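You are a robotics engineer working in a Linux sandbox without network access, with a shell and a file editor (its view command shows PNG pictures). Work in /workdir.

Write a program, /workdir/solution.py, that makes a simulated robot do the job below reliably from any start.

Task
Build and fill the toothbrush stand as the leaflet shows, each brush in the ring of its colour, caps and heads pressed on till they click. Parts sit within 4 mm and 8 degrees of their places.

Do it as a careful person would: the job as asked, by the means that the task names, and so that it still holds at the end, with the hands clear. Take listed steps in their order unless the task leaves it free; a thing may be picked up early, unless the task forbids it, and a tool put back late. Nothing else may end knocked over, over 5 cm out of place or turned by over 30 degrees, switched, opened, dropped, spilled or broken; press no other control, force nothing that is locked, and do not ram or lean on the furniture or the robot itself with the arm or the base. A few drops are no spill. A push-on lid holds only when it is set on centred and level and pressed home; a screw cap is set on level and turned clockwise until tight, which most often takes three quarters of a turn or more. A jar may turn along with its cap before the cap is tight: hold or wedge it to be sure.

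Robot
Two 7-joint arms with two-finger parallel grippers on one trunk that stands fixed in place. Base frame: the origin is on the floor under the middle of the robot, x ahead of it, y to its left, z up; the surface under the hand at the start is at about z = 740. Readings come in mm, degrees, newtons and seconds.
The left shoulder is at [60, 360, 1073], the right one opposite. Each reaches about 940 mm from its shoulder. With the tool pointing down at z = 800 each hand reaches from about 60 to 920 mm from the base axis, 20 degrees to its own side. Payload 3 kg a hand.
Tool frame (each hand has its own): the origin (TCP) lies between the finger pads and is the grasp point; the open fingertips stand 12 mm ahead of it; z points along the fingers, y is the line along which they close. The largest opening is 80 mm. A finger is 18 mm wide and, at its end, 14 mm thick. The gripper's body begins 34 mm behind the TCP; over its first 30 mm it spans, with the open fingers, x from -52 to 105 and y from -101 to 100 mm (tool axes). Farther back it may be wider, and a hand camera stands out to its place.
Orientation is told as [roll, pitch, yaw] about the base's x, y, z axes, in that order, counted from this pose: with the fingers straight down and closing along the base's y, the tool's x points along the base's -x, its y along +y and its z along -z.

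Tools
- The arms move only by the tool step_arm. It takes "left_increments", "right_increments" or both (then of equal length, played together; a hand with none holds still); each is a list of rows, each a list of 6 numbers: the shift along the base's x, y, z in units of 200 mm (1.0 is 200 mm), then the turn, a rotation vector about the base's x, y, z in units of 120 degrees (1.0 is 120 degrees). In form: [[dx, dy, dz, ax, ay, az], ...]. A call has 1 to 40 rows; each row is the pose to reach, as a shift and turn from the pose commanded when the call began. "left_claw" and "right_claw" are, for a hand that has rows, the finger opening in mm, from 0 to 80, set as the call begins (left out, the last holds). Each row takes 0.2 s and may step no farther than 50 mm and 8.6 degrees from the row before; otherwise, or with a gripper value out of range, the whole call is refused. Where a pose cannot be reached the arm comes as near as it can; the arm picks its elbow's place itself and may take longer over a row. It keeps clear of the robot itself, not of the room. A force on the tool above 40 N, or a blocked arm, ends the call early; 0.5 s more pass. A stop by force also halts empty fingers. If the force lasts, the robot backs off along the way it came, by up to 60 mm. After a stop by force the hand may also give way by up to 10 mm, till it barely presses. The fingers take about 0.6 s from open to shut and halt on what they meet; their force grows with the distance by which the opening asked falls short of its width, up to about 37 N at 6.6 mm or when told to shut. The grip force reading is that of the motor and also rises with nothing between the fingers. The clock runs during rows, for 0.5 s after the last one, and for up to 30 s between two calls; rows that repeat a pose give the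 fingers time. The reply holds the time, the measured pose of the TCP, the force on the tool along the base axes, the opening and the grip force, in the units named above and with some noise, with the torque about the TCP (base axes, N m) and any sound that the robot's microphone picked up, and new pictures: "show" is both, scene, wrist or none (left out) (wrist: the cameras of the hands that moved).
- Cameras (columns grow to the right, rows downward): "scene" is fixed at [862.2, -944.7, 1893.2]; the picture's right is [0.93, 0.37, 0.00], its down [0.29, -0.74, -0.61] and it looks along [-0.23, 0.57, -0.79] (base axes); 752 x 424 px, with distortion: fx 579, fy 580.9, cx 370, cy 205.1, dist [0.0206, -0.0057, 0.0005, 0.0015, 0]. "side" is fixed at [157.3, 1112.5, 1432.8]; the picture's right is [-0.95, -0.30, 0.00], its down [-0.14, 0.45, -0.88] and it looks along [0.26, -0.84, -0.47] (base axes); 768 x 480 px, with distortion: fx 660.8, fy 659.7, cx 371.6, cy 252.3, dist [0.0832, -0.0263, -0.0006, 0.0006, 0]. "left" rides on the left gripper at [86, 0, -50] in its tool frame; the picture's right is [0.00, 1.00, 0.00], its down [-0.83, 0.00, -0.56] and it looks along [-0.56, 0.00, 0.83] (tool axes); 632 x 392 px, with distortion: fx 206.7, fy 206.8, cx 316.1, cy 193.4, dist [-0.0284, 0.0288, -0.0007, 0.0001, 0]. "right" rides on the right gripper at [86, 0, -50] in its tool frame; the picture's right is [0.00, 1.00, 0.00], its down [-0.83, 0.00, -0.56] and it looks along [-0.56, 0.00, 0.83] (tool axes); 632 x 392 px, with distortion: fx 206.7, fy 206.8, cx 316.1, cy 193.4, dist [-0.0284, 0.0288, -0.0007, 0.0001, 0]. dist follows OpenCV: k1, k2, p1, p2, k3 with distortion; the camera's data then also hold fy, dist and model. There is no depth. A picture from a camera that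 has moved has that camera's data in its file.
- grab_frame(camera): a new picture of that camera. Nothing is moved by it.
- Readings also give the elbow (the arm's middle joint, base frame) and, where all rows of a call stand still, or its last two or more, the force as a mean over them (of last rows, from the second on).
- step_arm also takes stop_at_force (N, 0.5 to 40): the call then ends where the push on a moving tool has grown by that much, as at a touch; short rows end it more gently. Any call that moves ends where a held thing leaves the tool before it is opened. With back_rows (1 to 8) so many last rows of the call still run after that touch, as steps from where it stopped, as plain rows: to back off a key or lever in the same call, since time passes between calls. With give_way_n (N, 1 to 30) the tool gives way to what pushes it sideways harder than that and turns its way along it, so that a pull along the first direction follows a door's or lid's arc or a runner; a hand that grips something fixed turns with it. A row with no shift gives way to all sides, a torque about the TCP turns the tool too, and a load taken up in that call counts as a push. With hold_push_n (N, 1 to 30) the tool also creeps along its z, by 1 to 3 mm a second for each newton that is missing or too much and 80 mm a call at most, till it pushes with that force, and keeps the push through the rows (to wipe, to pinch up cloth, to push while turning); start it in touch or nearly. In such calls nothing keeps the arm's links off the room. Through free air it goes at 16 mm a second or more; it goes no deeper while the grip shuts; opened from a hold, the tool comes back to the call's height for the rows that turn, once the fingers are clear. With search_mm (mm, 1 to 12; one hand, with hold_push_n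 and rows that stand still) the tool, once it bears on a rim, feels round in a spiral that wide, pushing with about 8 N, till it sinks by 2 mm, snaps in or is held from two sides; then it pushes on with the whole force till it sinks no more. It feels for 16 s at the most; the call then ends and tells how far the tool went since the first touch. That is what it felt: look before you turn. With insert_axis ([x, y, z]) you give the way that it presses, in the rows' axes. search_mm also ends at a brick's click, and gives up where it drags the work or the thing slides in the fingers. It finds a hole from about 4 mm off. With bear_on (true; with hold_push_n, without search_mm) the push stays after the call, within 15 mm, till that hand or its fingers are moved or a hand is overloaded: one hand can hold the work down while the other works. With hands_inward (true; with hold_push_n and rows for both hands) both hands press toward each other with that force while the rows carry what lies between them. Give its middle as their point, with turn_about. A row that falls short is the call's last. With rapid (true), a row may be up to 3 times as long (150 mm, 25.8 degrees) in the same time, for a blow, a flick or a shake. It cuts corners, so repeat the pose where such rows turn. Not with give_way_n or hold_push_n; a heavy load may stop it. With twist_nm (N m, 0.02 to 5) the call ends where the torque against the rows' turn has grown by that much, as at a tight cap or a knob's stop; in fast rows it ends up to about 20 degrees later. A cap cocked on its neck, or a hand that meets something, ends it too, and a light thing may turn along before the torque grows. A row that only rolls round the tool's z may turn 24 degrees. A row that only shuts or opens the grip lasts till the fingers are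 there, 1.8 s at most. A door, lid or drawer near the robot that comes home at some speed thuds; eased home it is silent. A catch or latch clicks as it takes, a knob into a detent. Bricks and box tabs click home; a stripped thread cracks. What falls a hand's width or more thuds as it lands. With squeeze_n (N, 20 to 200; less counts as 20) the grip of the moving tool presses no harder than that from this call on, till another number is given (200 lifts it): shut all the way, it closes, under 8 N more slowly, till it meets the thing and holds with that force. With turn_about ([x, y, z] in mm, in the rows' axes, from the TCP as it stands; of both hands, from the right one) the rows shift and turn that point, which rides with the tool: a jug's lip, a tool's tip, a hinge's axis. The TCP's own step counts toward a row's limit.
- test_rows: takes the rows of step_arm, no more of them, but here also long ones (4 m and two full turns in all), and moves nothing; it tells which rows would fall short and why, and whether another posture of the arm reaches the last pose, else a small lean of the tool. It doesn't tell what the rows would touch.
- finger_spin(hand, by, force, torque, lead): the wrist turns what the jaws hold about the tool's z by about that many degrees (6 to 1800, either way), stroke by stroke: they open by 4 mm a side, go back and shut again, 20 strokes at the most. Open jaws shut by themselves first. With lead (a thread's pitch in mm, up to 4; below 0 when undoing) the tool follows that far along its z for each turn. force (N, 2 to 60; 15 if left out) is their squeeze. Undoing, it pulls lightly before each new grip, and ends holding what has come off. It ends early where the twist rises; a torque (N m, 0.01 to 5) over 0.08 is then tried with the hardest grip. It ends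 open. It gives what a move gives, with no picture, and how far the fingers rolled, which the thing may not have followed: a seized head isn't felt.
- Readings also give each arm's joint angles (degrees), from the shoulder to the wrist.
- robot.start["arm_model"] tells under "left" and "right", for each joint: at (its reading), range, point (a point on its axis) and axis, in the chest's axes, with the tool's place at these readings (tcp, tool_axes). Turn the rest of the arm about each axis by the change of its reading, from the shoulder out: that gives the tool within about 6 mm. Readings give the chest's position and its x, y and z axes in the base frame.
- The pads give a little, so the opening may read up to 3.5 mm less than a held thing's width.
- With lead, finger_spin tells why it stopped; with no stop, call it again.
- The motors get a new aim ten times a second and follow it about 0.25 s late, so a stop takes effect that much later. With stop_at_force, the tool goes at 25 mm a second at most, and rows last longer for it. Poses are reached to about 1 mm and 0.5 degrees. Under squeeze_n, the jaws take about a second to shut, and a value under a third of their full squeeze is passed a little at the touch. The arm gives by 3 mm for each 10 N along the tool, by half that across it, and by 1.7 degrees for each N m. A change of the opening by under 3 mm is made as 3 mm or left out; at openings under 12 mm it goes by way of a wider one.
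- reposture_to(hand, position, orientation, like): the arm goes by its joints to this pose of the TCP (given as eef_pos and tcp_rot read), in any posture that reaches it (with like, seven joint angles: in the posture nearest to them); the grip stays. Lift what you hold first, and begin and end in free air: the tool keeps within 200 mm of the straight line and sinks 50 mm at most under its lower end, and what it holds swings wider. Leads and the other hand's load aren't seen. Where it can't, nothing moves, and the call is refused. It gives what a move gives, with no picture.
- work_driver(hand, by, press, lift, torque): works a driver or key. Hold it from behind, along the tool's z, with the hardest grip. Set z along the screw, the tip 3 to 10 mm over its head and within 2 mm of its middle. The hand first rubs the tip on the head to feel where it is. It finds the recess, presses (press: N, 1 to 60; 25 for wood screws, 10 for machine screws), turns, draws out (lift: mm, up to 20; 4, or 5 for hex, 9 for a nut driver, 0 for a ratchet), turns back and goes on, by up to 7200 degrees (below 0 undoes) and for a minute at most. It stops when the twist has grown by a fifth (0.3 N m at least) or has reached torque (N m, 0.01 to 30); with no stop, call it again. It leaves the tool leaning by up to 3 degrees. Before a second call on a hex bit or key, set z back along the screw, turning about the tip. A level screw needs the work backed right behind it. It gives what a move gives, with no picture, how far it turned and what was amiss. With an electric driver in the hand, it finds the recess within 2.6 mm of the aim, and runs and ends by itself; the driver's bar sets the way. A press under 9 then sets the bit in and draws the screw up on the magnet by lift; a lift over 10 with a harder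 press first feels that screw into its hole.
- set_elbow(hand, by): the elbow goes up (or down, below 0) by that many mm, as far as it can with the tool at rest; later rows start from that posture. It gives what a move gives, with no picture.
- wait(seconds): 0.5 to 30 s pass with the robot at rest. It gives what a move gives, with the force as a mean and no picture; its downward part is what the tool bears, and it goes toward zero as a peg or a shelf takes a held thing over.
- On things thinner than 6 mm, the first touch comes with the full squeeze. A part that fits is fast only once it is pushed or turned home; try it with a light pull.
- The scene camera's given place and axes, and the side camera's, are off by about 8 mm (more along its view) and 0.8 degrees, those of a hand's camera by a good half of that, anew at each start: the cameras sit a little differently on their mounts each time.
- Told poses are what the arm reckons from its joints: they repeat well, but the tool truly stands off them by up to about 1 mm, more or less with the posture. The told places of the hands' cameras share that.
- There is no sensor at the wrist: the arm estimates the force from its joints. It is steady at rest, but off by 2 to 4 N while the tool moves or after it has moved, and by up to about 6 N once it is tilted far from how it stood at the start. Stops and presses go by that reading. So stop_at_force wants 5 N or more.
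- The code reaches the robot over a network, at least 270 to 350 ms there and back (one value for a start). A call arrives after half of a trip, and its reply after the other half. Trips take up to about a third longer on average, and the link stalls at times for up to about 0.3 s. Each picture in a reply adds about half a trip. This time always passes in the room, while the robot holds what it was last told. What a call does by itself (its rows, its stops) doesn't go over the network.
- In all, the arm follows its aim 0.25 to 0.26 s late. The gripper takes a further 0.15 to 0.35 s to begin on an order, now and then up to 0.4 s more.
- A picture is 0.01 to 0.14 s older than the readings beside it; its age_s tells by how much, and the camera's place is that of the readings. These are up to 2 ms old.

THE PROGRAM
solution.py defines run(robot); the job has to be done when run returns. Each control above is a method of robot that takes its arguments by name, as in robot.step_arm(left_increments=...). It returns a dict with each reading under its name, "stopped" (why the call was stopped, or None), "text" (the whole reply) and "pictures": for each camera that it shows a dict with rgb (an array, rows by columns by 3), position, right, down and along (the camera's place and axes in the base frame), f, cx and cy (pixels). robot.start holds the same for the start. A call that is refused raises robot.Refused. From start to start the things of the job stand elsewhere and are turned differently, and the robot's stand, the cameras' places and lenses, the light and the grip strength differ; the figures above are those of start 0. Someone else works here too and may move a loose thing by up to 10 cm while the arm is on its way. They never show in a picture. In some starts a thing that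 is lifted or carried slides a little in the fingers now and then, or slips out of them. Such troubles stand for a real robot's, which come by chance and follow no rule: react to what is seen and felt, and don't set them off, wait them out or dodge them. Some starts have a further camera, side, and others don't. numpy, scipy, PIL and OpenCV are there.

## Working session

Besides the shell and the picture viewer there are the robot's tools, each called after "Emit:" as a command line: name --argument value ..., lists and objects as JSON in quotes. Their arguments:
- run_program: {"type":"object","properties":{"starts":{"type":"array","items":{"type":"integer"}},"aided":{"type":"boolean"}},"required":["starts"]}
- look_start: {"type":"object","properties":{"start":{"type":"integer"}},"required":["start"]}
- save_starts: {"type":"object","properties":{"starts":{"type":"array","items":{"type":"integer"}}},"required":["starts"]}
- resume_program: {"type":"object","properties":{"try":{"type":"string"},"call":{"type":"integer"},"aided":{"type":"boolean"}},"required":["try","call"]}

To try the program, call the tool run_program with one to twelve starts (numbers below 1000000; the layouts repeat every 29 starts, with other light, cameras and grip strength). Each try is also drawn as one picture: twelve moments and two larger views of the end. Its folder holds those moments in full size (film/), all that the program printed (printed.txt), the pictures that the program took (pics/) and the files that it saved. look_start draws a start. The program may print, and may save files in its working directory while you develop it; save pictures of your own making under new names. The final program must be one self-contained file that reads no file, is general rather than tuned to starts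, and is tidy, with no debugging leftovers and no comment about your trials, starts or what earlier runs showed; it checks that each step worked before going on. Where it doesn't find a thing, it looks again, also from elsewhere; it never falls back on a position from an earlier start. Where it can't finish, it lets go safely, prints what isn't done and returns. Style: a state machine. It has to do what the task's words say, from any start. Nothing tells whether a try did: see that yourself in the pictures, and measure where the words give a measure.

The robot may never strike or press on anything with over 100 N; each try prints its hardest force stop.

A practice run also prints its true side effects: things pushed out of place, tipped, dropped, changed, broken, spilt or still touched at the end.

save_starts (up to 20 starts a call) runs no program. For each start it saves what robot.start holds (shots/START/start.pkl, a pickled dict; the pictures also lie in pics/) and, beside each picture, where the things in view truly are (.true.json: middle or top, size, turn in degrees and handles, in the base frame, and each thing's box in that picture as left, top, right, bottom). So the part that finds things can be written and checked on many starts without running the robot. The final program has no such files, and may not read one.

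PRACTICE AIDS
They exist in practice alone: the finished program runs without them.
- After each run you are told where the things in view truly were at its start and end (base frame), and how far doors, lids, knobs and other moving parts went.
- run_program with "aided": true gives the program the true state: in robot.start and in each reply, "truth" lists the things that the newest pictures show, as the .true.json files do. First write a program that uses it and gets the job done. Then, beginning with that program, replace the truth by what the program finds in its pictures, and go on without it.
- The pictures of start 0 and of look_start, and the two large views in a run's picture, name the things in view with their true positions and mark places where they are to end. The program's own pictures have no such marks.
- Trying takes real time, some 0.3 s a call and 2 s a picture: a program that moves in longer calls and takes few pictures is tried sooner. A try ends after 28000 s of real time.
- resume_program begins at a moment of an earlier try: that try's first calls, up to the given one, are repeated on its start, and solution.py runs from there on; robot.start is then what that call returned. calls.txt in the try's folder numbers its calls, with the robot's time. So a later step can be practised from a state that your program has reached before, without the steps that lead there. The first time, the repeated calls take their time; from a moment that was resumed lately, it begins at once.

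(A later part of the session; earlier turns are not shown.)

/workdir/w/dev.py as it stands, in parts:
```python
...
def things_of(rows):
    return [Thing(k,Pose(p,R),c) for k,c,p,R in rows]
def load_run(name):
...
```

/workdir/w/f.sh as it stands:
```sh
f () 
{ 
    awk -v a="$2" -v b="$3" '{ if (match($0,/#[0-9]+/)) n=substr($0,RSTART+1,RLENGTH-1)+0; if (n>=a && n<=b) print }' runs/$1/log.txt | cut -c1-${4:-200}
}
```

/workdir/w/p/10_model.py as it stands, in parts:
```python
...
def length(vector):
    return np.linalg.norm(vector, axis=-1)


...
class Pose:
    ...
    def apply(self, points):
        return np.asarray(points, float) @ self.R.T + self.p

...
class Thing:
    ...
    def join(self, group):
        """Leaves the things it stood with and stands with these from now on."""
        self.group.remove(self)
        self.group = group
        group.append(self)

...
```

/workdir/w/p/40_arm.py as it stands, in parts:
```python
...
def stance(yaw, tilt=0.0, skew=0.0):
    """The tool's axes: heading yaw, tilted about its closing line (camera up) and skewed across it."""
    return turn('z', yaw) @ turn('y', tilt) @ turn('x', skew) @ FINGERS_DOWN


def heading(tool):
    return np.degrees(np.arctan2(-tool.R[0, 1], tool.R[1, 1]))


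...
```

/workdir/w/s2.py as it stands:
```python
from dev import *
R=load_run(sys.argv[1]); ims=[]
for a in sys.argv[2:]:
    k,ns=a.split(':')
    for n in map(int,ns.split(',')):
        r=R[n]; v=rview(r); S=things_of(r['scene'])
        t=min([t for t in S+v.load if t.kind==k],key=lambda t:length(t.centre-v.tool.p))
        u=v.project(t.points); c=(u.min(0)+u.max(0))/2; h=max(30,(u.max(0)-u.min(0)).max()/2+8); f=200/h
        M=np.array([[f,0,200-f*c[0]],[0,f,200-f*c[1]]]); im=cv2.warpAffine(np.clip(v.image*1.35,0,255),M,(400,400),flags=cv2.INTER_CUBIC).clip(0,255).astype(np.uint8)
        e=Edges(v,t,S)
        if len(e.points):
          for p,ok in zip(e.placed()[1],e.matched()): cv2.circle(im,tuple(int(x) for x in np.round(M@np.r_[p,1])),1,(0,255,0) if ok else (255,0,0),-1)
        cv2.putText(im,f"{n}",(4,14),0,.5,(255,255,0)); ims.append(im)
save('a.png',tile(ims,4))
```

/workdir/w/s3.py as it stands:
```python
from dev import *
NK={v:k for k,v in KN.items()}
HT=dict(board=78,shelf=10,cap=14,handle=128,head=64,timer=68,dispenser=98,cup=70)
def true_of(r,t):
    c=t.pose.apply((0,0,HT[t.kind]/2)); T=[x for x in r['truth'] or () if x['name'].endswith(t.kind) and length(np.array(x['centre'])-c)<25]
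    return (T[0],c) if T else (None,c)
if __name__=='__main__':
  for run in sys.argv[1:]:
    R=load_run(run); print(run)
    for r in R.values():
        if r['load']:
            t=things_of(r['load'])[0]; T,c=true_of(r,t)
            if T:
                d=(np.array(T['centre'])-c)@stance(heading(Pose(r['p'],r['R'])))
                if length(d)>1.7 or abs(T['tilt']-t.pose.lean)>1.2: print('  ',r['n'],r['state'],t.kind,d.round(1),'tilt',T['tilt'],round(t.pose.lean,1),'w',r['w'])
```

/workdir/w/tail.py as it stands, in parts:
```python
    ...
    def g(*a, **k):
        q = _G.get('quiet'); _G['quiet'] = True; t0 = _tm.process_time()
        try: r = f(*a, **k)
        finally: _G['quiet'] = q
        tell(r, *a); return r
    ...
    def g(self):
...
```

```bash
cd /workdir/w; python3 - <<'E'
from s3 import *
R=load_run('018_start140')
for n in list(range(86,104))+list(range(126,135))+list(range(168,178)):
    if n in R:
        r=R[n]; T=[t for t in r['truth'] if 'cap' in t['name'] and length(np.array(t['centre'])-r['p'])<60]
        L=things_of(r['load'])
        print(n,r['state'],r['p'],[(np.round((np.array(t['centre'])-r['p'])@r['R'],1),t['tilt']) for t in T],[np.round((l.pose.apply((0,0,7))-r['p'])@r['R'],1) for l in L])
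E
python3 s2.py 018_start140 cap:87,88,89,92,103,127,128,129; grep -n " l n" ../runs/018_start135/log.txt | head -40 | cut -c1-130
```

```text
86 grasp [739.7  79.3 756. ] [(array([ 0.8, -0.6,  9. ]), 0)] []
87 grasp [739.7  79.3 755.9] [(array([ 0.8, -0.6,  8.9]), 0)] []
88 carry [505.4  -9.  881.7] [(array([ 7.3, -0.1,  9.9]), 7)] [array([1. , 0.7, 8.8])]
89 align [505.5  -9.7 866.9] [(array([ 8. , -0.2, 10. ]), 7)] [array([1. , 0.7, 8.8])]
90 carry [506.1  -9.3 889.6] [(array([ 7.6, -0.8,  9.8]), 7)] [array([ 1.9,  0.8, 16.2])]
91 align [506.  -10.3 873.7] [(array([ 7.6, -0.7,  9.9]), 7)] [array([ 1.9,  0.8, 16.2])]
92 align [507.3 -11.  858.5] [(array([ 7.2, -1. ,  9.7]), 7)] [array([ 1.9,  0.8, 16.2])]
93 carry [507.  -10.  886.7] [(array([ 7.3, -0.7,  9.9]), 7)] [array([ 1.5,  0.7, 13.1])]
94 align [507.1 -10.9 870.3] [(array([ 8.1, -0.8,  9.4]), 7)] [array([ 1.5,  0.7, 13.1])]
95 carry [507.  -10.5 890.1] [(array([ 7.7, -0.7,  9.3]), 7)] [array([ 1.9,  0.8, 16.5])]
96 align [507.4 -10.3 873.7] [(array([ 7.6, -1.1,  9.9]), 7)] [array([ 1.9,  0.8, 16.5])]
97 align [507.6 -10.2 859.8] [(array([ 7.5, -0.4, 10. ]), 7)] [array([ 1.9,  0.8, 16.5])]
103 missed [506.5 -11.3 877.5] [(array([ 5.6, -0.3,  1.9]), 40)] [array([ 1.9,  0.8, 16.5])]
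126 grasp [537.7 449.  755.9] [(array([-1.4, -1. ,  8.8]), 0)] []
127 grasp [537.7 449.  755.9] [(array([-1.4, -1. ,  8.8]), 0)] []
128 carry [506.4 -10.5 881.9] [(array([-7.8, -0.7, 10. ]), 7)] [array([-1.5,  0.2,  8.7])]
129 align [506.7 -10.4 865.8] [(array([-7.6,  0.1, 10. ]), 7)] [array([-1.5,  0.2,  8.7])]
132 carry [539.8 450.1 799.9] [(array([-7.5, -0.2, 10. ]), 7)] [array([-1.1,  0.3,  6. ])]
170 grasp [923.9 289.5 757.5] [(array([-6.2, -0.3,  8.6]), 0)] []
171 grasp [924.  289.5 757.8] [(array([-5.9,  0.5,  9.2]), 0)] []
172 carry [753.   -1.7 883.4] [(array([-6. ,  0.5,  8.5]), 0)] [array([-7. ,  0.2,  8.2])]
173 align [751.1  -1.6 867.3] [(array([-5.9,  0.6,  8.5]), 0)] [array([-7. ,  0.2,  8.2])]
174 carry [751.2  -1.4 887.5] [(array([-6. ,  0.8,  8.8]), 0)] [array([-9.5,  0.2, 11.1])]
175 align [752.2  -1.7 872. ] [(array([-6.4,  0.7,  9. ]), 0)] [array([-9.5,  0.2, 11.1])]
176 align [751.5  -1.7 857.1] [(array([-6.7,  0.8,  9. ]), 0)] [array([-9.5,  0.2, 11.1])]
2:   #1 t1 l n1 [ 496.3  168.9 1090. ] h0/0 e[ 0.3 -0.5  0. ] 0.0 F[-0.3, 0.0, -0.2] w80.0 q3:7    
5:   #4 t8 l n8 [ 470.   480.2 1090.2] h-0/20 e[0.  0.2 0.2] 0.2 F[-0.7, 0.0, 0.0] w80.0 q3:-14    LOOK
6:   #5 t10 l n9 [ 559.6  339.6 1090.1] h60/15 e[-0.4 -0.4  0.1] 0.4 F[-1.7, 0.7, 0.4] w80.0 q3:-6    LOOK
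7:   #6 t13 l n9 [ 620.2  330.9 1089.3] h0/5 e[ 0.2  0.9 -0.7] 0.5 F[-0.8, -0.2, 0.4] w80.0 q3:-3    LOOK
8:   #7 t16 l n11 [ 559.9  219.5 1089.8] h-70/15 e[-0.1 -0.5 -0.2] 0.3 F[-0.1, 0.2, 2.2] w80.0 q3:6    LOOK
9:   #8 t20 l n11 [ 399.7  130.2 1091.2] h0/20 e[-0.3  0.2  1.2] 0.3 F[-1.1, -0.5, 0.3] w80.0 q3:12    LOOK
10:   #9 t23 l n12 [ 359.5  680.1 1089.2] h20/0 e[-0.5  0.1 -0.8] 0.5 F[-1.3, 0.7, 0.9] w80.0 q3:-32    
34:   #16 t60 l n3 [ 360.9  679.7 1090.7] h20/0 e[ 0.9 -0.3  0.7] 0.4 F[-0.5, -1.6, 0.2] w80.0 q3:-32    
40:   #26 t88 l n22 [647.9  21.4 918.9] h-149/17 e[-0.1  1.3  0.5] 0.6 F[-0.6, -0.5, 0.9] w80.0 q3:-0    
41:   #27 t92 l n8 [ 700.2 -101.5  886.3] h-180/20 e[-0.  -1.7 -0.7] 0.4 F[-1.0, 2.2, 1.0] w80.0 q3:7    LOOK
42:   #29 t96 l n15 [720.6 -29.5 869. ] h-100/12 e[0.1 0.3 0.1] 0.3 F[-2.1, 0.5, 1.2] w80.0 q3:7    LOOK
43:   #31 t100 l n14 [641.7 -75.4 868.6] h-20/12 e[ 0.4  0.1 -0.3] 0.2 F[-0.9, -0.2, 1.5] w80.0 q3:-16    LOOK
44:   #33 t105 l n17 [708.9 -91.4 887.1] h80/20 e[-0.7  0.6  0.1] 0.3 F[-1.3, -1.2, 2.5] w80.0 q3:-19    LOOK
49:   #34 t112 l n21 [ 359.9  679.5 1089.7] h20/0 e[-0.1 -0.5 -0.3] 0.2 F[-1.6, 0.3, 0.1] w80.0 q3:-56    
124:   #71 t200 l n18 [739.9 210.1 841. ] h-85/0 e[-0.1 -0.1 -0.4] 0.1 F[-2.0, 0.4, 1.1] w56.0 q3:-128    LOOK
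126:   #72 t202 l n3 [740.5 210.5 789.9] h-85/0 e[-0.3  0.   0.7] 0.1 F[-1.3, 0.6, 1.4] w56.0 q3:-128    LOOK
129:   #73 t203 l n1 [740.4 210.3 785.5] h-85/0 e[-0.2 -0.3 -0.4] 0.1 F[-1.1, -0.1, 0.4] w56.0 q3:-129    
130:   #74 t205 l n5 [741.4 211.  769.3] h-85/0 e[0.8 0.4 0.3] 0.1 F[-0.7, 0.6, 0.7] w56.0 q3:-130 {'stop_at_force': 10}   
131:   #75 t206 l n1 [741.4 211.1 769.5] h-85/0 e[0.  0.1 0.2] 0.0 F[-0.7, 0.6, 0.7] w56.0 q3:-130    LOOK
134:   #76 t209 l n2 [741.2 210.9 769.5] h-85/0 e[-0.2 -0.2  0. ] 0.2 F[-0.3, -0.1, 1.5] w43.4 q3:-129    LOOK
137:   #77 t213 l n27 [609.7 -55.2 889.9] h-88/0 e[ 99.9 199.5  90.2] 1.9 F[-2.1, -0.9, 1.7] w43.4 q3:-89    LOOK
139:   #78 t215 l n2 [610.1 -54.  929.2] h-88/0 e[ 0.4  1.2 -0.7] 0.6 F[-1.6, 0.9, -0.2] w43.4 q3:-92    
141:   #80 t217 l n1 [610.1 -54.1 929. ] h-88/0 e[0. 0. 0.] 0.0 F[-1.5, 1.0, -0.4] w43.4 q3:-92    
143:   #82 t222 l n20 [688.6 463.6 799.9] h-30/0 e[-1.  -1.3  0.2] 0.4 F[-2.5, 0.8, 1.5] w43.4 q3:-102    LOOK
144:   #83 t224 l n1 [689.6 464.9 773.9] h-30/0 e[-0.  -0.   0.2] 0.4 F[-0.5, 0.2, 0.1] w43.4 q3:-107    
146:   #84 t229 l n23 [689.9 465.1 752.5] h-30/0 e[0.3 0.2 5.8] 0.1 F[-0.9, 0.4, 1.8] w43.4 q3:-109 {'stop_at_force': 8}  22 (left
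148:   #85 t230 l n2 [689.9 465.1 752.5] h-30/0 e[0. 0. 0.] 0.0 F[-1.1, 0.6, 1.8] w56.4 q3:-109    
150:   #86 t232 l n3 [689.7 465.1 776.9] h-30/0 e[-0.2  0.  -0.5] 0.0 F[0.0, -0.6, 0.9] w56.4 q3:-107    LOOK
151:   #87 t234 l n4 [689.9 465.3 821.1] h-30/0 e[ 0.   0.2 -0.3] 0.1 F[-1.8, 0.7, 2.1] w56.4 q3:-103    LOOK
153:   #90 t238 l n6 [702.2 455.2 874.9] h-40/20 e[ 0.5 -0.   0.3] 0.2 F[-1.4, -1.0, -0.7] w80.0 q3:-146    LOOK
154:   #92 t243 l n14 [681.8 451.5 874.2] h-120/20 e[-0.6 -0.3 -0.4] 0.2 F[-0.5, 0.6, 0.4] w80.0 q3:-125    LOOK
155:   #94 t249 l n24 [702.4 475.9 874.9] h40/20 e[0.7 1.1 0.3] 0.4 F[-2.1, -1.2, 1.0] w80.0 q3:-135    LOOK
156:   #96 t253 l n14 [681.6 477.8 874.4] h120/20 e[-0.8 -0.4 -0.2] 0.3 F[-0.7, -0.1, 2.4] w80.0 q3:-140    LOOK
170:   #105 t266 l n23 [689.7 465.1 824.6] h-30/0 e[ 0.  -0.3  0.2] 0.3 F[-0.6, 0.8, 1.4] w56.0 q3:-130    LOOK
172:   #106 t267 l n3 [689.4 465.6 771.9] h-30/0 e[-0.6 -0.  -0.4] 0.2 F[1.0, 0.6, 1.4] w56.0 q3:-134    LOOK
175:   #107 t268 l n1 [690.2 465.6 767.8] h-30/0 e[ 0.3 -0.  -0.1] 0.2 F[-1.8, 0.7, 1.7] w56.0 q3:-134    
176:   #108 t270 l n4 [689.6 465.3 754.8] h-30/0 e[-0.3 -0.3 -0. ] 0.2 F[0.1, -0.1, 1.6] w56.0 q3:-136 {'stop_at_force': 10}   
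177:   #109 t271 l n1 [689.6 465.4 754.9] h-30/0 e[0.  0.1 0.1] 0.0 F[0.0, 0.0, 1.6] w56.0 q3:-136    LOOK
180:   #110 t274 l n2 [689.5 465.4 754.8] h-30/0 e[-0.1  0.  -0.1] 0.6 F[-1.5, -1.1, 1.6] w43.4 q3:-136    LOOK
183:   #111 t278 l n17 [509.4 375.8 802.3] h-90/0 e[-0.2  0.4  0.2] 0.4 F[-1.8, -1.4, 0.5] w43.2 q3:-118    LOOK
```

View /workdir/w/a.png

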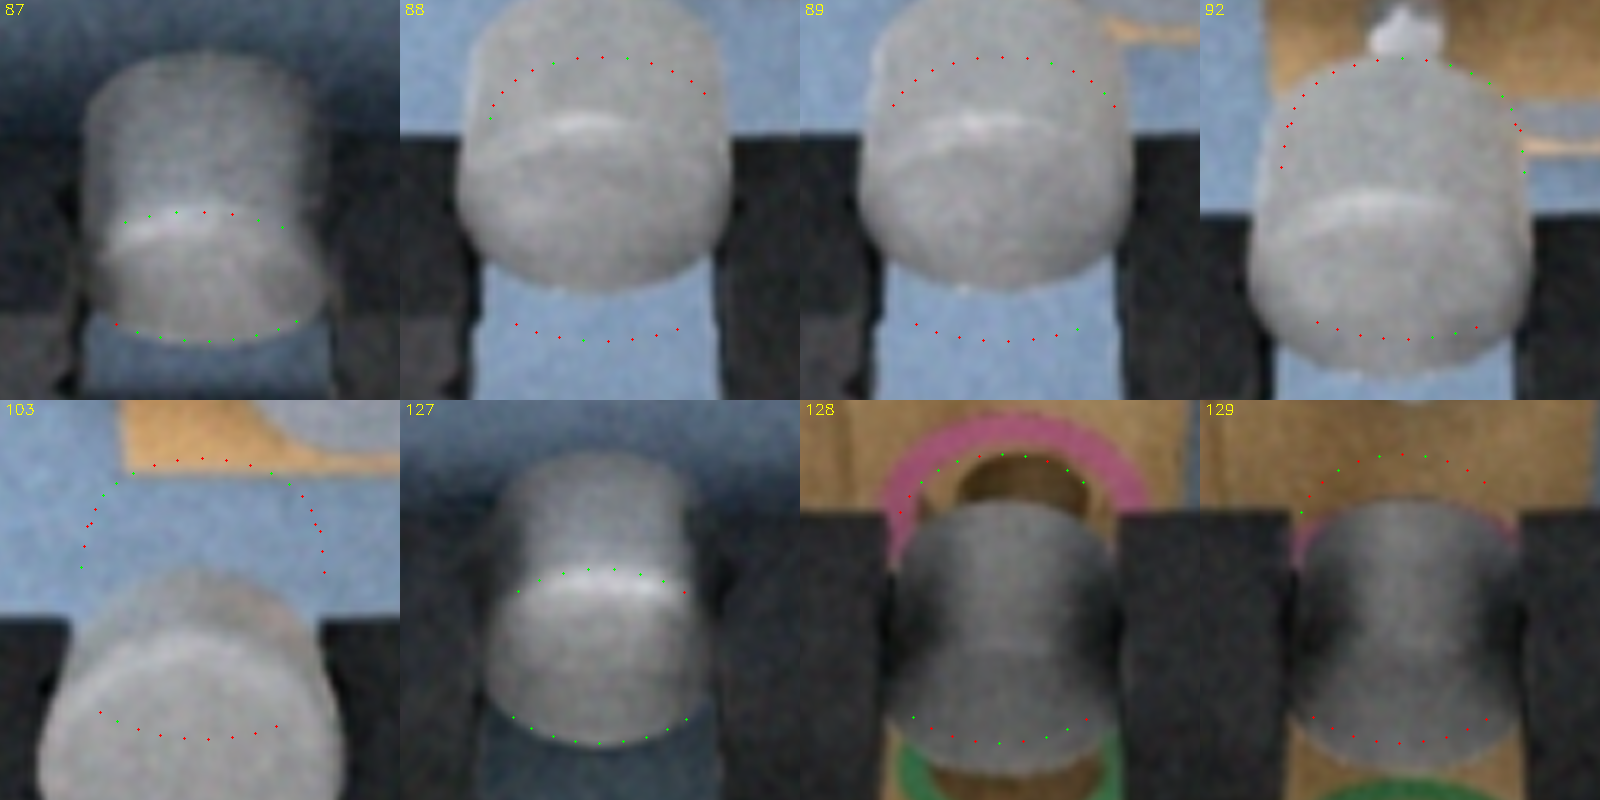

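```bash
cd /workdir/w; cat > s4.py <<'E'
from s3 import *
import os
runs=sys.argv[1:] or sorted(d.split('/')[-2] for d in glob.glob('/workdir/runs/*/views.pkl'))
for run in runs:
    try: R=load_run(run)
    except Exception as e: continue
    last=None; carries=0; out=[]
    for n,r in R.items():
        if not r.get('truth'): continue
        if r.get('state')=='grasp' and not r.get('load'): last=None; g=r; continue
        if not r.get('load') or r.get('state') not in('carry','align'): 
            if r.get('state')=='missed': last='x'
            continue
        if last=='x': continue
        k=r['load'][0][0]
        def rel(r):
            T=[x for x in r['truth'] if x['name'].endswith(k)]
            if not T: return None
            t=min(T,key=lambda x:length(np.array(x['centre'])-r['p']))
            return ((np.array(t['centre'])-r['p'])@stance(heading(Pose(r['p'],r['R']))),t['tilt']) if length(np.array(t['centre'])-r['p'])<90 else None
        cur=rel(r)
        if cur is None: continue
        if last is None:
            carries+=1; last=rel(g) or cur; sl=180-Pose(g['p'],g['R']).lean
        if abs(180-Pose(r['p'],r['R']).lean-sl)>1.2: last='x'; continue
        if length(cur[0]-last[0])>2.3 or abs(cur[1]-last[1])>1.5:
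            out.append(f"   {n} {r['state']} {k} slant{sl:.0f} d{np.round(cur[0]-last[0],1)} tilt {last[1]}>{cur[1]} lever{last[0][2]:.0f}"); last=cur
    if carries: print(run,carries); print('\n'.join(out))
E
python3 s4.py 2>&1 | grep -v '^$'
```

```text
009_start100 9
011_start101 12
   237 align head slant0 d[  0.3   0.  -33.6] tilt 2>2 lever61
011_start102 19
   246 align head slant7 d[ -0.9  -0.2 -33.8] tilt 1>1 lever62
011_start103 4
013_start101 4
013_start103 5
014_start101 3
014_start102 16
   235 align head slant7 d[  1.1  -0.3 -33.4] tilt 0>0 lever62
014_start104 16
   45 align board slant0 d[ 0.4 -0.  -0. ] tilt 0>2 lever14
   78 carry shelf slant0 d[-0.  -0.7  3.1] tilt 0>0 lever7
   224 align head slant7 d[ -0.1   0.7 -34.7] tilt 0>0 lever62
014_start105 16
   228 align head slant0 d[ -0.3   1.  -33.2] tilt 0>0 lever61
014_start106 16
   231 align head slant7 d[  1.2   1.7 -33.1] tilt 1>0 lever62
014_start107 1
   41 carry board slant0 d[ 0.2 -0.5  4.7] tilt 0>0 lever14
015_start101 16
   264 carry head slant7 d[-0.5 -0.7  3.6] tilt 1>1 lever5
   283 align head slant7 d[  1.3   0.5 -16.2] tilt 0>0 lever62
   284 align head slant7 d[  0.3  -0.7 -14.8] tilt 0>0 lever46
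   333 carry dispenser slant5 d[0.6 1.6 2.1] tilt 1>2 lever39
017_start122 16
   245 align head slant14 d[  0.1   0.1 -15.5] tilt 0>0 lever62
   246 align head slant14 d[ -1.5  -0.5 -15.2] tilt 0>0 lever47
017_start123 4
017_start135 5
017_start136 7
   95 carry cap slant7 d[ 0.1 -0.2  0.5] tilt 1>3 lever10
017_start140 4
017_start144 4
018_start123 16
   235 align head slant14 d[-1.7 -0.7  2. ] tilt 1>1 lever7
   255 align head slant14 d[  0.2   0.5 -15.4] tilt 0>0 lever62
   256 align head slant14 d[  0.5   0.8 -15.3] tilt 0>0 lever46
   257 carry head slant14 d[-0.6 -0.1 31.4] tilt 0>0 lever31
   363 align cup slant7 d[ 1.1 -0.1  2.3] tilt 0>0 lever28
018_start135 18
   111 carry shelf slant0 d[-0.2 -0.3  5.5] tilt 0>0 lever10
   241 carry handle slant0 d[-0.9  0.7  2.6] tilt 0>0 lever35
   276 carry handle slant0 d[0.1 0.9 4.2] tilt 0>0 lever35
   333 align head slant7 d[ -0.2   0.1 -16.6] tilt 1>1 lever62
   334 align head slant7 d[  0.3  -0.7 -13.5] tilt 1>1 lever45
018_start136 13
   239 carry shelf slant0 d[-0.3 -0.7  4.5] tilt 0>0 lever8
   412 align head slant7 d[  1.5  -2.  -14.2] tilt 0>0 lever61
   413 align head slant7 d[ -0.8   1.5 -15.6] tilt 0>0 lever47
018_start140 18
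   88 carry cap slant7 d[6.3 0.5 1.8] tilt 0>7 lever9
   128 carry cap slant7 d[-6.3  0.3  2. ] tilt 0>7 lever9
   302 align head slant7 d[ -0.2   1.9 -16.1] tilt 0>0 lever61
   303 align head slant7 d[ -0.3  -1.7 -14.6] tilt 0>0 lever45
   304 carry head slant7 d[ 1.   1.8 33.1] tilt 0>0 lever30
   305 align head slant7 d[ -0.7  -2.  -16.2] tilt 0>0 lever64
   306 align head slant7 d[ -0.4   1.7 -15.4] tilt 0>0 lever47
018_start144 16
   236 align head slant0 d[  0.    0.8 -16.4] tilt 0>0 lever61
   237 align head slant0 d[ -0.4  -0.2 -14.8] tilt 0>0 lever45
```

```bash
cd /workdir; for d in runs/01[4578]_start*; do awk -v d=$d '/^== press/{k=$4; h=$0; sub(/.*height /,"",h); split(h,a," "); printf "%s %s h0=%s ", substr(d,6), k, a[1]; p=1; next} p&&/stop_at_force/{f=$0; sub(/.*F\[/,"",f); sub(/\].*/,"",f); split(f,b,","); printf "F%s%s ", b[3], ($0~/snap/?"*":"")} p&&/^== (release|missed)/{h=$0; sub(/.*height /,"",h); split(h,a," "); print $2, a[1]; p=0}' $d/log.txt; done | awk '{k=$1" "$2; $1="";$2=""; s[k]=s[k]" |"$0} END{for(k in s) print k,s[k]}' | sort | sed 's/release//g; s/  */ /g' | cut -c1-170
```

```text
014_start102 ('cap', | h0=3.4 F 26.8* 1.4 | h0=1.4 F 3.2* -0.0
014_start102 ('head', | h0=6.0 F 23.2* 0.3 | h0=5.9 F 3.9* -0.2 | h0=4.9 F 22.5* -0.1 | h0=5.5 F 22.9* -0.5
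014_start104 ('cap', | h0=2.2 F 23.0* -1.8 | h0=1.6 F 20.8* -0.1
014_start104 ('head', | h0=4.5 F 21.9* -0.5 | h0=6.1 F 22.9* -0.2 | h0=5.8 F 21.8* -0.4 | h0=5.1 F 22.3* -0.4
014_start105 ('cap', | h0=2.0 F 21.4* -0.8 | h0=1.8 F 2.1* -2.8
014_start105 ('head', | h0=5.1 F 22.7* -0.6 | h0=5.6 F 24.6* -0.4 | h0=5.0 F 25.1* -1.2 | h0=5.8 F 1.6* 0.2
014_start106 ('cap', | h0=1.6 F 19.4* -0.1 | h0=1.1 F 1.4* -0.8
014_start106 ('head', | h0=5.7 F 19.3* 0.4 | h0=5.3 F 21.2* -0.2 | h0=5.9 F 22.3* 0.1 | h0=4.5 F 25.1* -0.4
015_start101 ('cap', | h0=1.1 F 1.2* -1.2 | h0=0.7 F 23.3* -1.1
015_start101 ('head', | h0=10.1 F 21.6* 0.1 | h0=9.4 F 1.0* -0.2 | h0=6.2 F 25.4* 0.5 | h0=4.5 F 1.2* -0.0
017_start122 ('cap', | h0=0.8 F 22.2* -0.3 | h0=1.5 F 0.8* 0.3
017_start122 ('head', | h0=5.9 F 25.8* -0.2 | h0=5.3 F 26.4* -0.7 | h0=5.5 F 27.9* -0.2 | h0=5.2 F 4.9* -0.3
017_start123 ('cap', | h0=4.5 F 24.4* 1.6
017_start136 ('cap', | h0=1.3 F 22.9* -0.4 | h0=1.4 F 21.9* -2.3
017_start140 ('cap', | h0=0.7 F 26.1* -2.6
017_start144 ('cap', | h0=1.3 1.3
018_start123 ('cap', | h0=0.9 F 20.4* -0.6 | h0=1.3 F 22.6* -0.1
018_start123 ('head', | h0=6.3 F 20.4* 0.8 | h0=7.2 F 21.1* 0.9 | h0=7.1 F 22.5* 1.1 | h0=5.7 F 20.1* -0.1
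018_start135 ('cap', | h0=1.6 F 24.1 F 38.5* -3.2 | h0=1.1 F 5.4* -0.6
018_start135 ('head', | h0=5.1 F 21.4* -0.3 | h0=5.5 F 23.2* -0.1 | h0=5.5 F 25.7* -0.2 | h0=6.4 F 25.6* -0.0
018_start136 ('cap', | h0=1.4 F 24.8* -0.2 | h0=2.0 F -0.2* -1.0
018_start136 ('head', | h0=5.1 F 21.2* -0.4 | h0=4.7 F 21.1* -1.2 | h0=4.4 F 18.3* -0.6 | h0=5.1 F 19.5* -0.4
018_start140 ('cap', | h0=2.9 F 20.6 F 27.7 missed -10.9 | h0=1.1 F 22.8* -2.3 | h0=-2.8 F 18.5* -4.4
018_start140 ('head', | h0=5.2 F 2.6* 0.2 | h0=5.2 F 23.1* -0.7 | h0=5.9 F 22.2* -0.4 | h0=4.7 F 19.5* -0.6
018_start144 ('cap', | h0=1.5 F 20.2* -2.6 | h0=1.9 F 20.9* -1.8
018_start144 ('head', | h0=5.1 F 20.1* -0.1 | h0=5.8 F 22.7* 0.3 | h0=5.7 F 22.0* 0.1 | h0=5.4 F 22.8* -0.3
```

```bash
cd /workdir; . w/f.sh; f 018_start144 330 360 200 | grep -v "^  search" | head -50; cd w; python3 - <<'E'
from dev import *
R=load_run('018_start144'); print([(n,r['state']) for n,r in R.items() if n>325])
E
python3 s2.py 018_start144 timer:333,335,337,339,341,343,345,347
```

```text
   #330 t849 r n4 [ 660.3 -131.7  893.9] h27/7 e[-0.1 -0.4  0.3] 0.0 F[-2.9, 1.0, -0.9] w67.3 q3:0    LOOK
  fit base v2 d(tool)[-0.09, -0.03, 0.08] r[ 0.  0. -0.] -> [683.6 -31.3 740. ] y-82.8 l0.0 q0.97/174 c0.89
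  fit shelf v2 d(tool)[0.51, 0.27, -0.34] r[ 0. -0. -0.] -> [723.5 -26.2 806.2] y-83.0 l0.0 q0.90/340 c0.82
  fit cup v2 d(tool)[0.13, 0.06, -0.89] r[ 0.1 -0.2 -0. ] -> [ 659.7 -131.1  758.9] y7.2 l0.2 q0.93/249 c0.98
== next_step #330 ('cup', 'white', 96) 
== inspect #330 ('cup', 'white', 96) 
   #332 t854 r n18 [ 700.2  -43.7 1002. ] h120/20 e[-0.2  0.5 -0.3] 0.3 F[0.3, -0.9, -1.0] w80.2 q3:10    LOOK
   #334 t859 r n14 [ 707.9  -24.7 1002.7] h-160/20 e[ 0.4 -0.1  0.4] 0.2 F[-2.0, -0.5, 0.7] w80.2 q3:29    LOOK
   cannot follow right [ 689.4  -14.1 1002.3] -80 right hand would fall short: row 3, 4 (row 3: the arm is stretched; short by 1.0 mm and 20.0 degrees; another posture of the arm reaches the last pose
   #337 t865 r n24 [631.9 -81.1 989.7] h40/5 e[ 0.1 -0.2 -0. ] 0.3 F[-1.8, 0.0, 0.0] w80.2 q3:6    LOOK
  fit base v3 d(tool)[0.13, -0.43, 0.34] r[-0. -0. -0.] -> [683.7 -31.7 739.7] y-82.8 l0.0 q0.96/262 c0.81
  fit shelf v3 d(tool)[-0.14, 0.07, 0.01] r[-0.  -0.   0.1] -> [723.8 -26.5 805.8] y-83.0 l0.0 q0.91/598 c0.90
== next_step #337 ('timer', 'white', 28) 
== find #337 ('timer', 'white', 28) timer [651.5 -64.  747.7] y27.2 l0.0
   #339 t870 r n9 [ 648.5  -76.8 1011.5] h80/20 e[-0.6  0.8  0.4] 0.2 F[0.0, -3.3, 1.2] w80.2 q3:9    LOOK
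   #341 t874 r n14 [ 665.   -69.3 1010.9] h160/20 e[ 0.5 -0.6 -0.2] 0.2 F[-1.7, -2.0, -0.6] w80.2 q3:18    LOOK
   #343 t880 r n22 [ 640.9  -59.6 1010.1] h-5/20 e[ 0.2  0.5 -0.9] 0.3 F[-1.6, -0.4, 0.7] w80.2 q3:-0    
   #344 t882 r n5 [ 637.7  -60.1 1011.7] h-20/20 e[-0.8 -0.8  0.6] 0.3 F[-3.7, -1.3, -1.9] w80.2 q3:-2    LOOK
  locate timer 0.55 [650.  -63.4 747.9] y-82.8 l0.8
== examine #344 ('timer', 'white', 28) timer [650.  -63.4 747.9] y-82.8 l0.8
   #346 t886 r n6 [636.2 -57.9 894.5] h-20/5 e[ 0.7  0.2 -0.1] 0.2 F[-0.9, -0.5, -1.4] w80.2 q3:-4    LOOK
   #348 t894 r n24 [635.7 -58.3 934.1] h145/19 e[-0.4 -0.  -0.4] 0.3 F[-0.7, -1.8, -1.2] w80.2 q3:12    
   #349 t895 r n5 [635.9 -58.  895.4] h160/20 e[-0.1  0.3  0.7] 0.2 F[-2.5, -2.5, 0.0] w80.2 q3:12    LOOK
   #351 t901 r n19 [ 625.5 -106.7  884.8] h60/12 e[-0.1 -0.3 -0. ] 0.3 F[-4.1, 0.1, -0.4] w80.2 q3:11    LOOK
  locate timer 0.63 [651.2 -63.7 748. ] y-82.8 l0.6
  orient timer [651.3 -63.6 747.9] y-82.8 l0.7 centre [651.  -63.8 776.8] axis [-0.01, -0.01, 1.0] b0.61
== next_step #351 ('timer', 'white', 28) 
== inspect #351 ('timer', 'white', 28) 
   #353 t908 r n14 [ 701.   -44.8 1001.9] h120/20 e[ 0.5 -0.1 -0. ] 0.3 F[0.5, -1.5, 0.1] w80.2 q3:11    LOOK
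   #355 t912 r n14 [ 707.1  -25.  1001.7] h-160/20 e[-0.6  0.  -0.2] 0.3 F[-2.4, 0.1, 0.8] w80.2 q3:30    LOOK
   cannot follow right [ 689.6  -14.6 1001.9] -80 right hand would fall short: row 3, 4 (row 3: the arm is stretched; short by 1.0 mm and 20.0 degrees; another posture of the arm reaches the last pose
   #358 t919 r n24 [631.9 -81.4 989.1] h40/5 e[-0.1 -0.1 -0.3] 0.4 F[-1.1, 0.4, -0.1] w80.2 q3:7    LOOK
  fit base v3 d(tool)[0.02, -0.03, 0.05] r[-0. -0.  0.] -> [683.7 -31.7 739.6] y-82.8 l0.0 q0.96/262 c0.80
  fit shelf v3 d(tool)[-0.19, -0.03, 0.01] r[ 0.   0.  -0.1] -> [723.9 -26.4 805.7] y-83.0 l0.0 q0.91/596 c0.89
== next_step #358 ('timer', 'white', 28) 
== find #358 ('timer', 'white', 28) timer [651.2 -63.6 747.9] y-82.8 l0.7
   #360 t924 r n9 [ 649.2  -77.3 1011.8] h80/20 e[0.6 0.1 0.5] 0.2 F[-2.0, 0.1, -0.8] w80.2 q3:7    LOOK
[(329, 'verify'), (330, 'verify'), (332, 'inspect'), (334, 'inspect'), (337, 'inspect'), (339, 'find'), (341, 'find'), (344, 'find'), (346, 'examine'), (349, 'examine'), (351, 'examine'), (353, 'inspect'), (355, 'inspect'), (358, 'inspect'), (360, 'find'), (362, 'find'), (365, 'find'), (367, 'examine'), (370, 'examine'), (372, 'examine'), (374, 'inspect'), (376, 'inspect'), (379, 'inspect')]Traceback (most recent call last):
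  File "/workdir/w/s2.py", line 6, in <module>
    r=R[n]; v=rview(r); S=things_of(r['scene'])
      ~^^^
KeyError: 333
```

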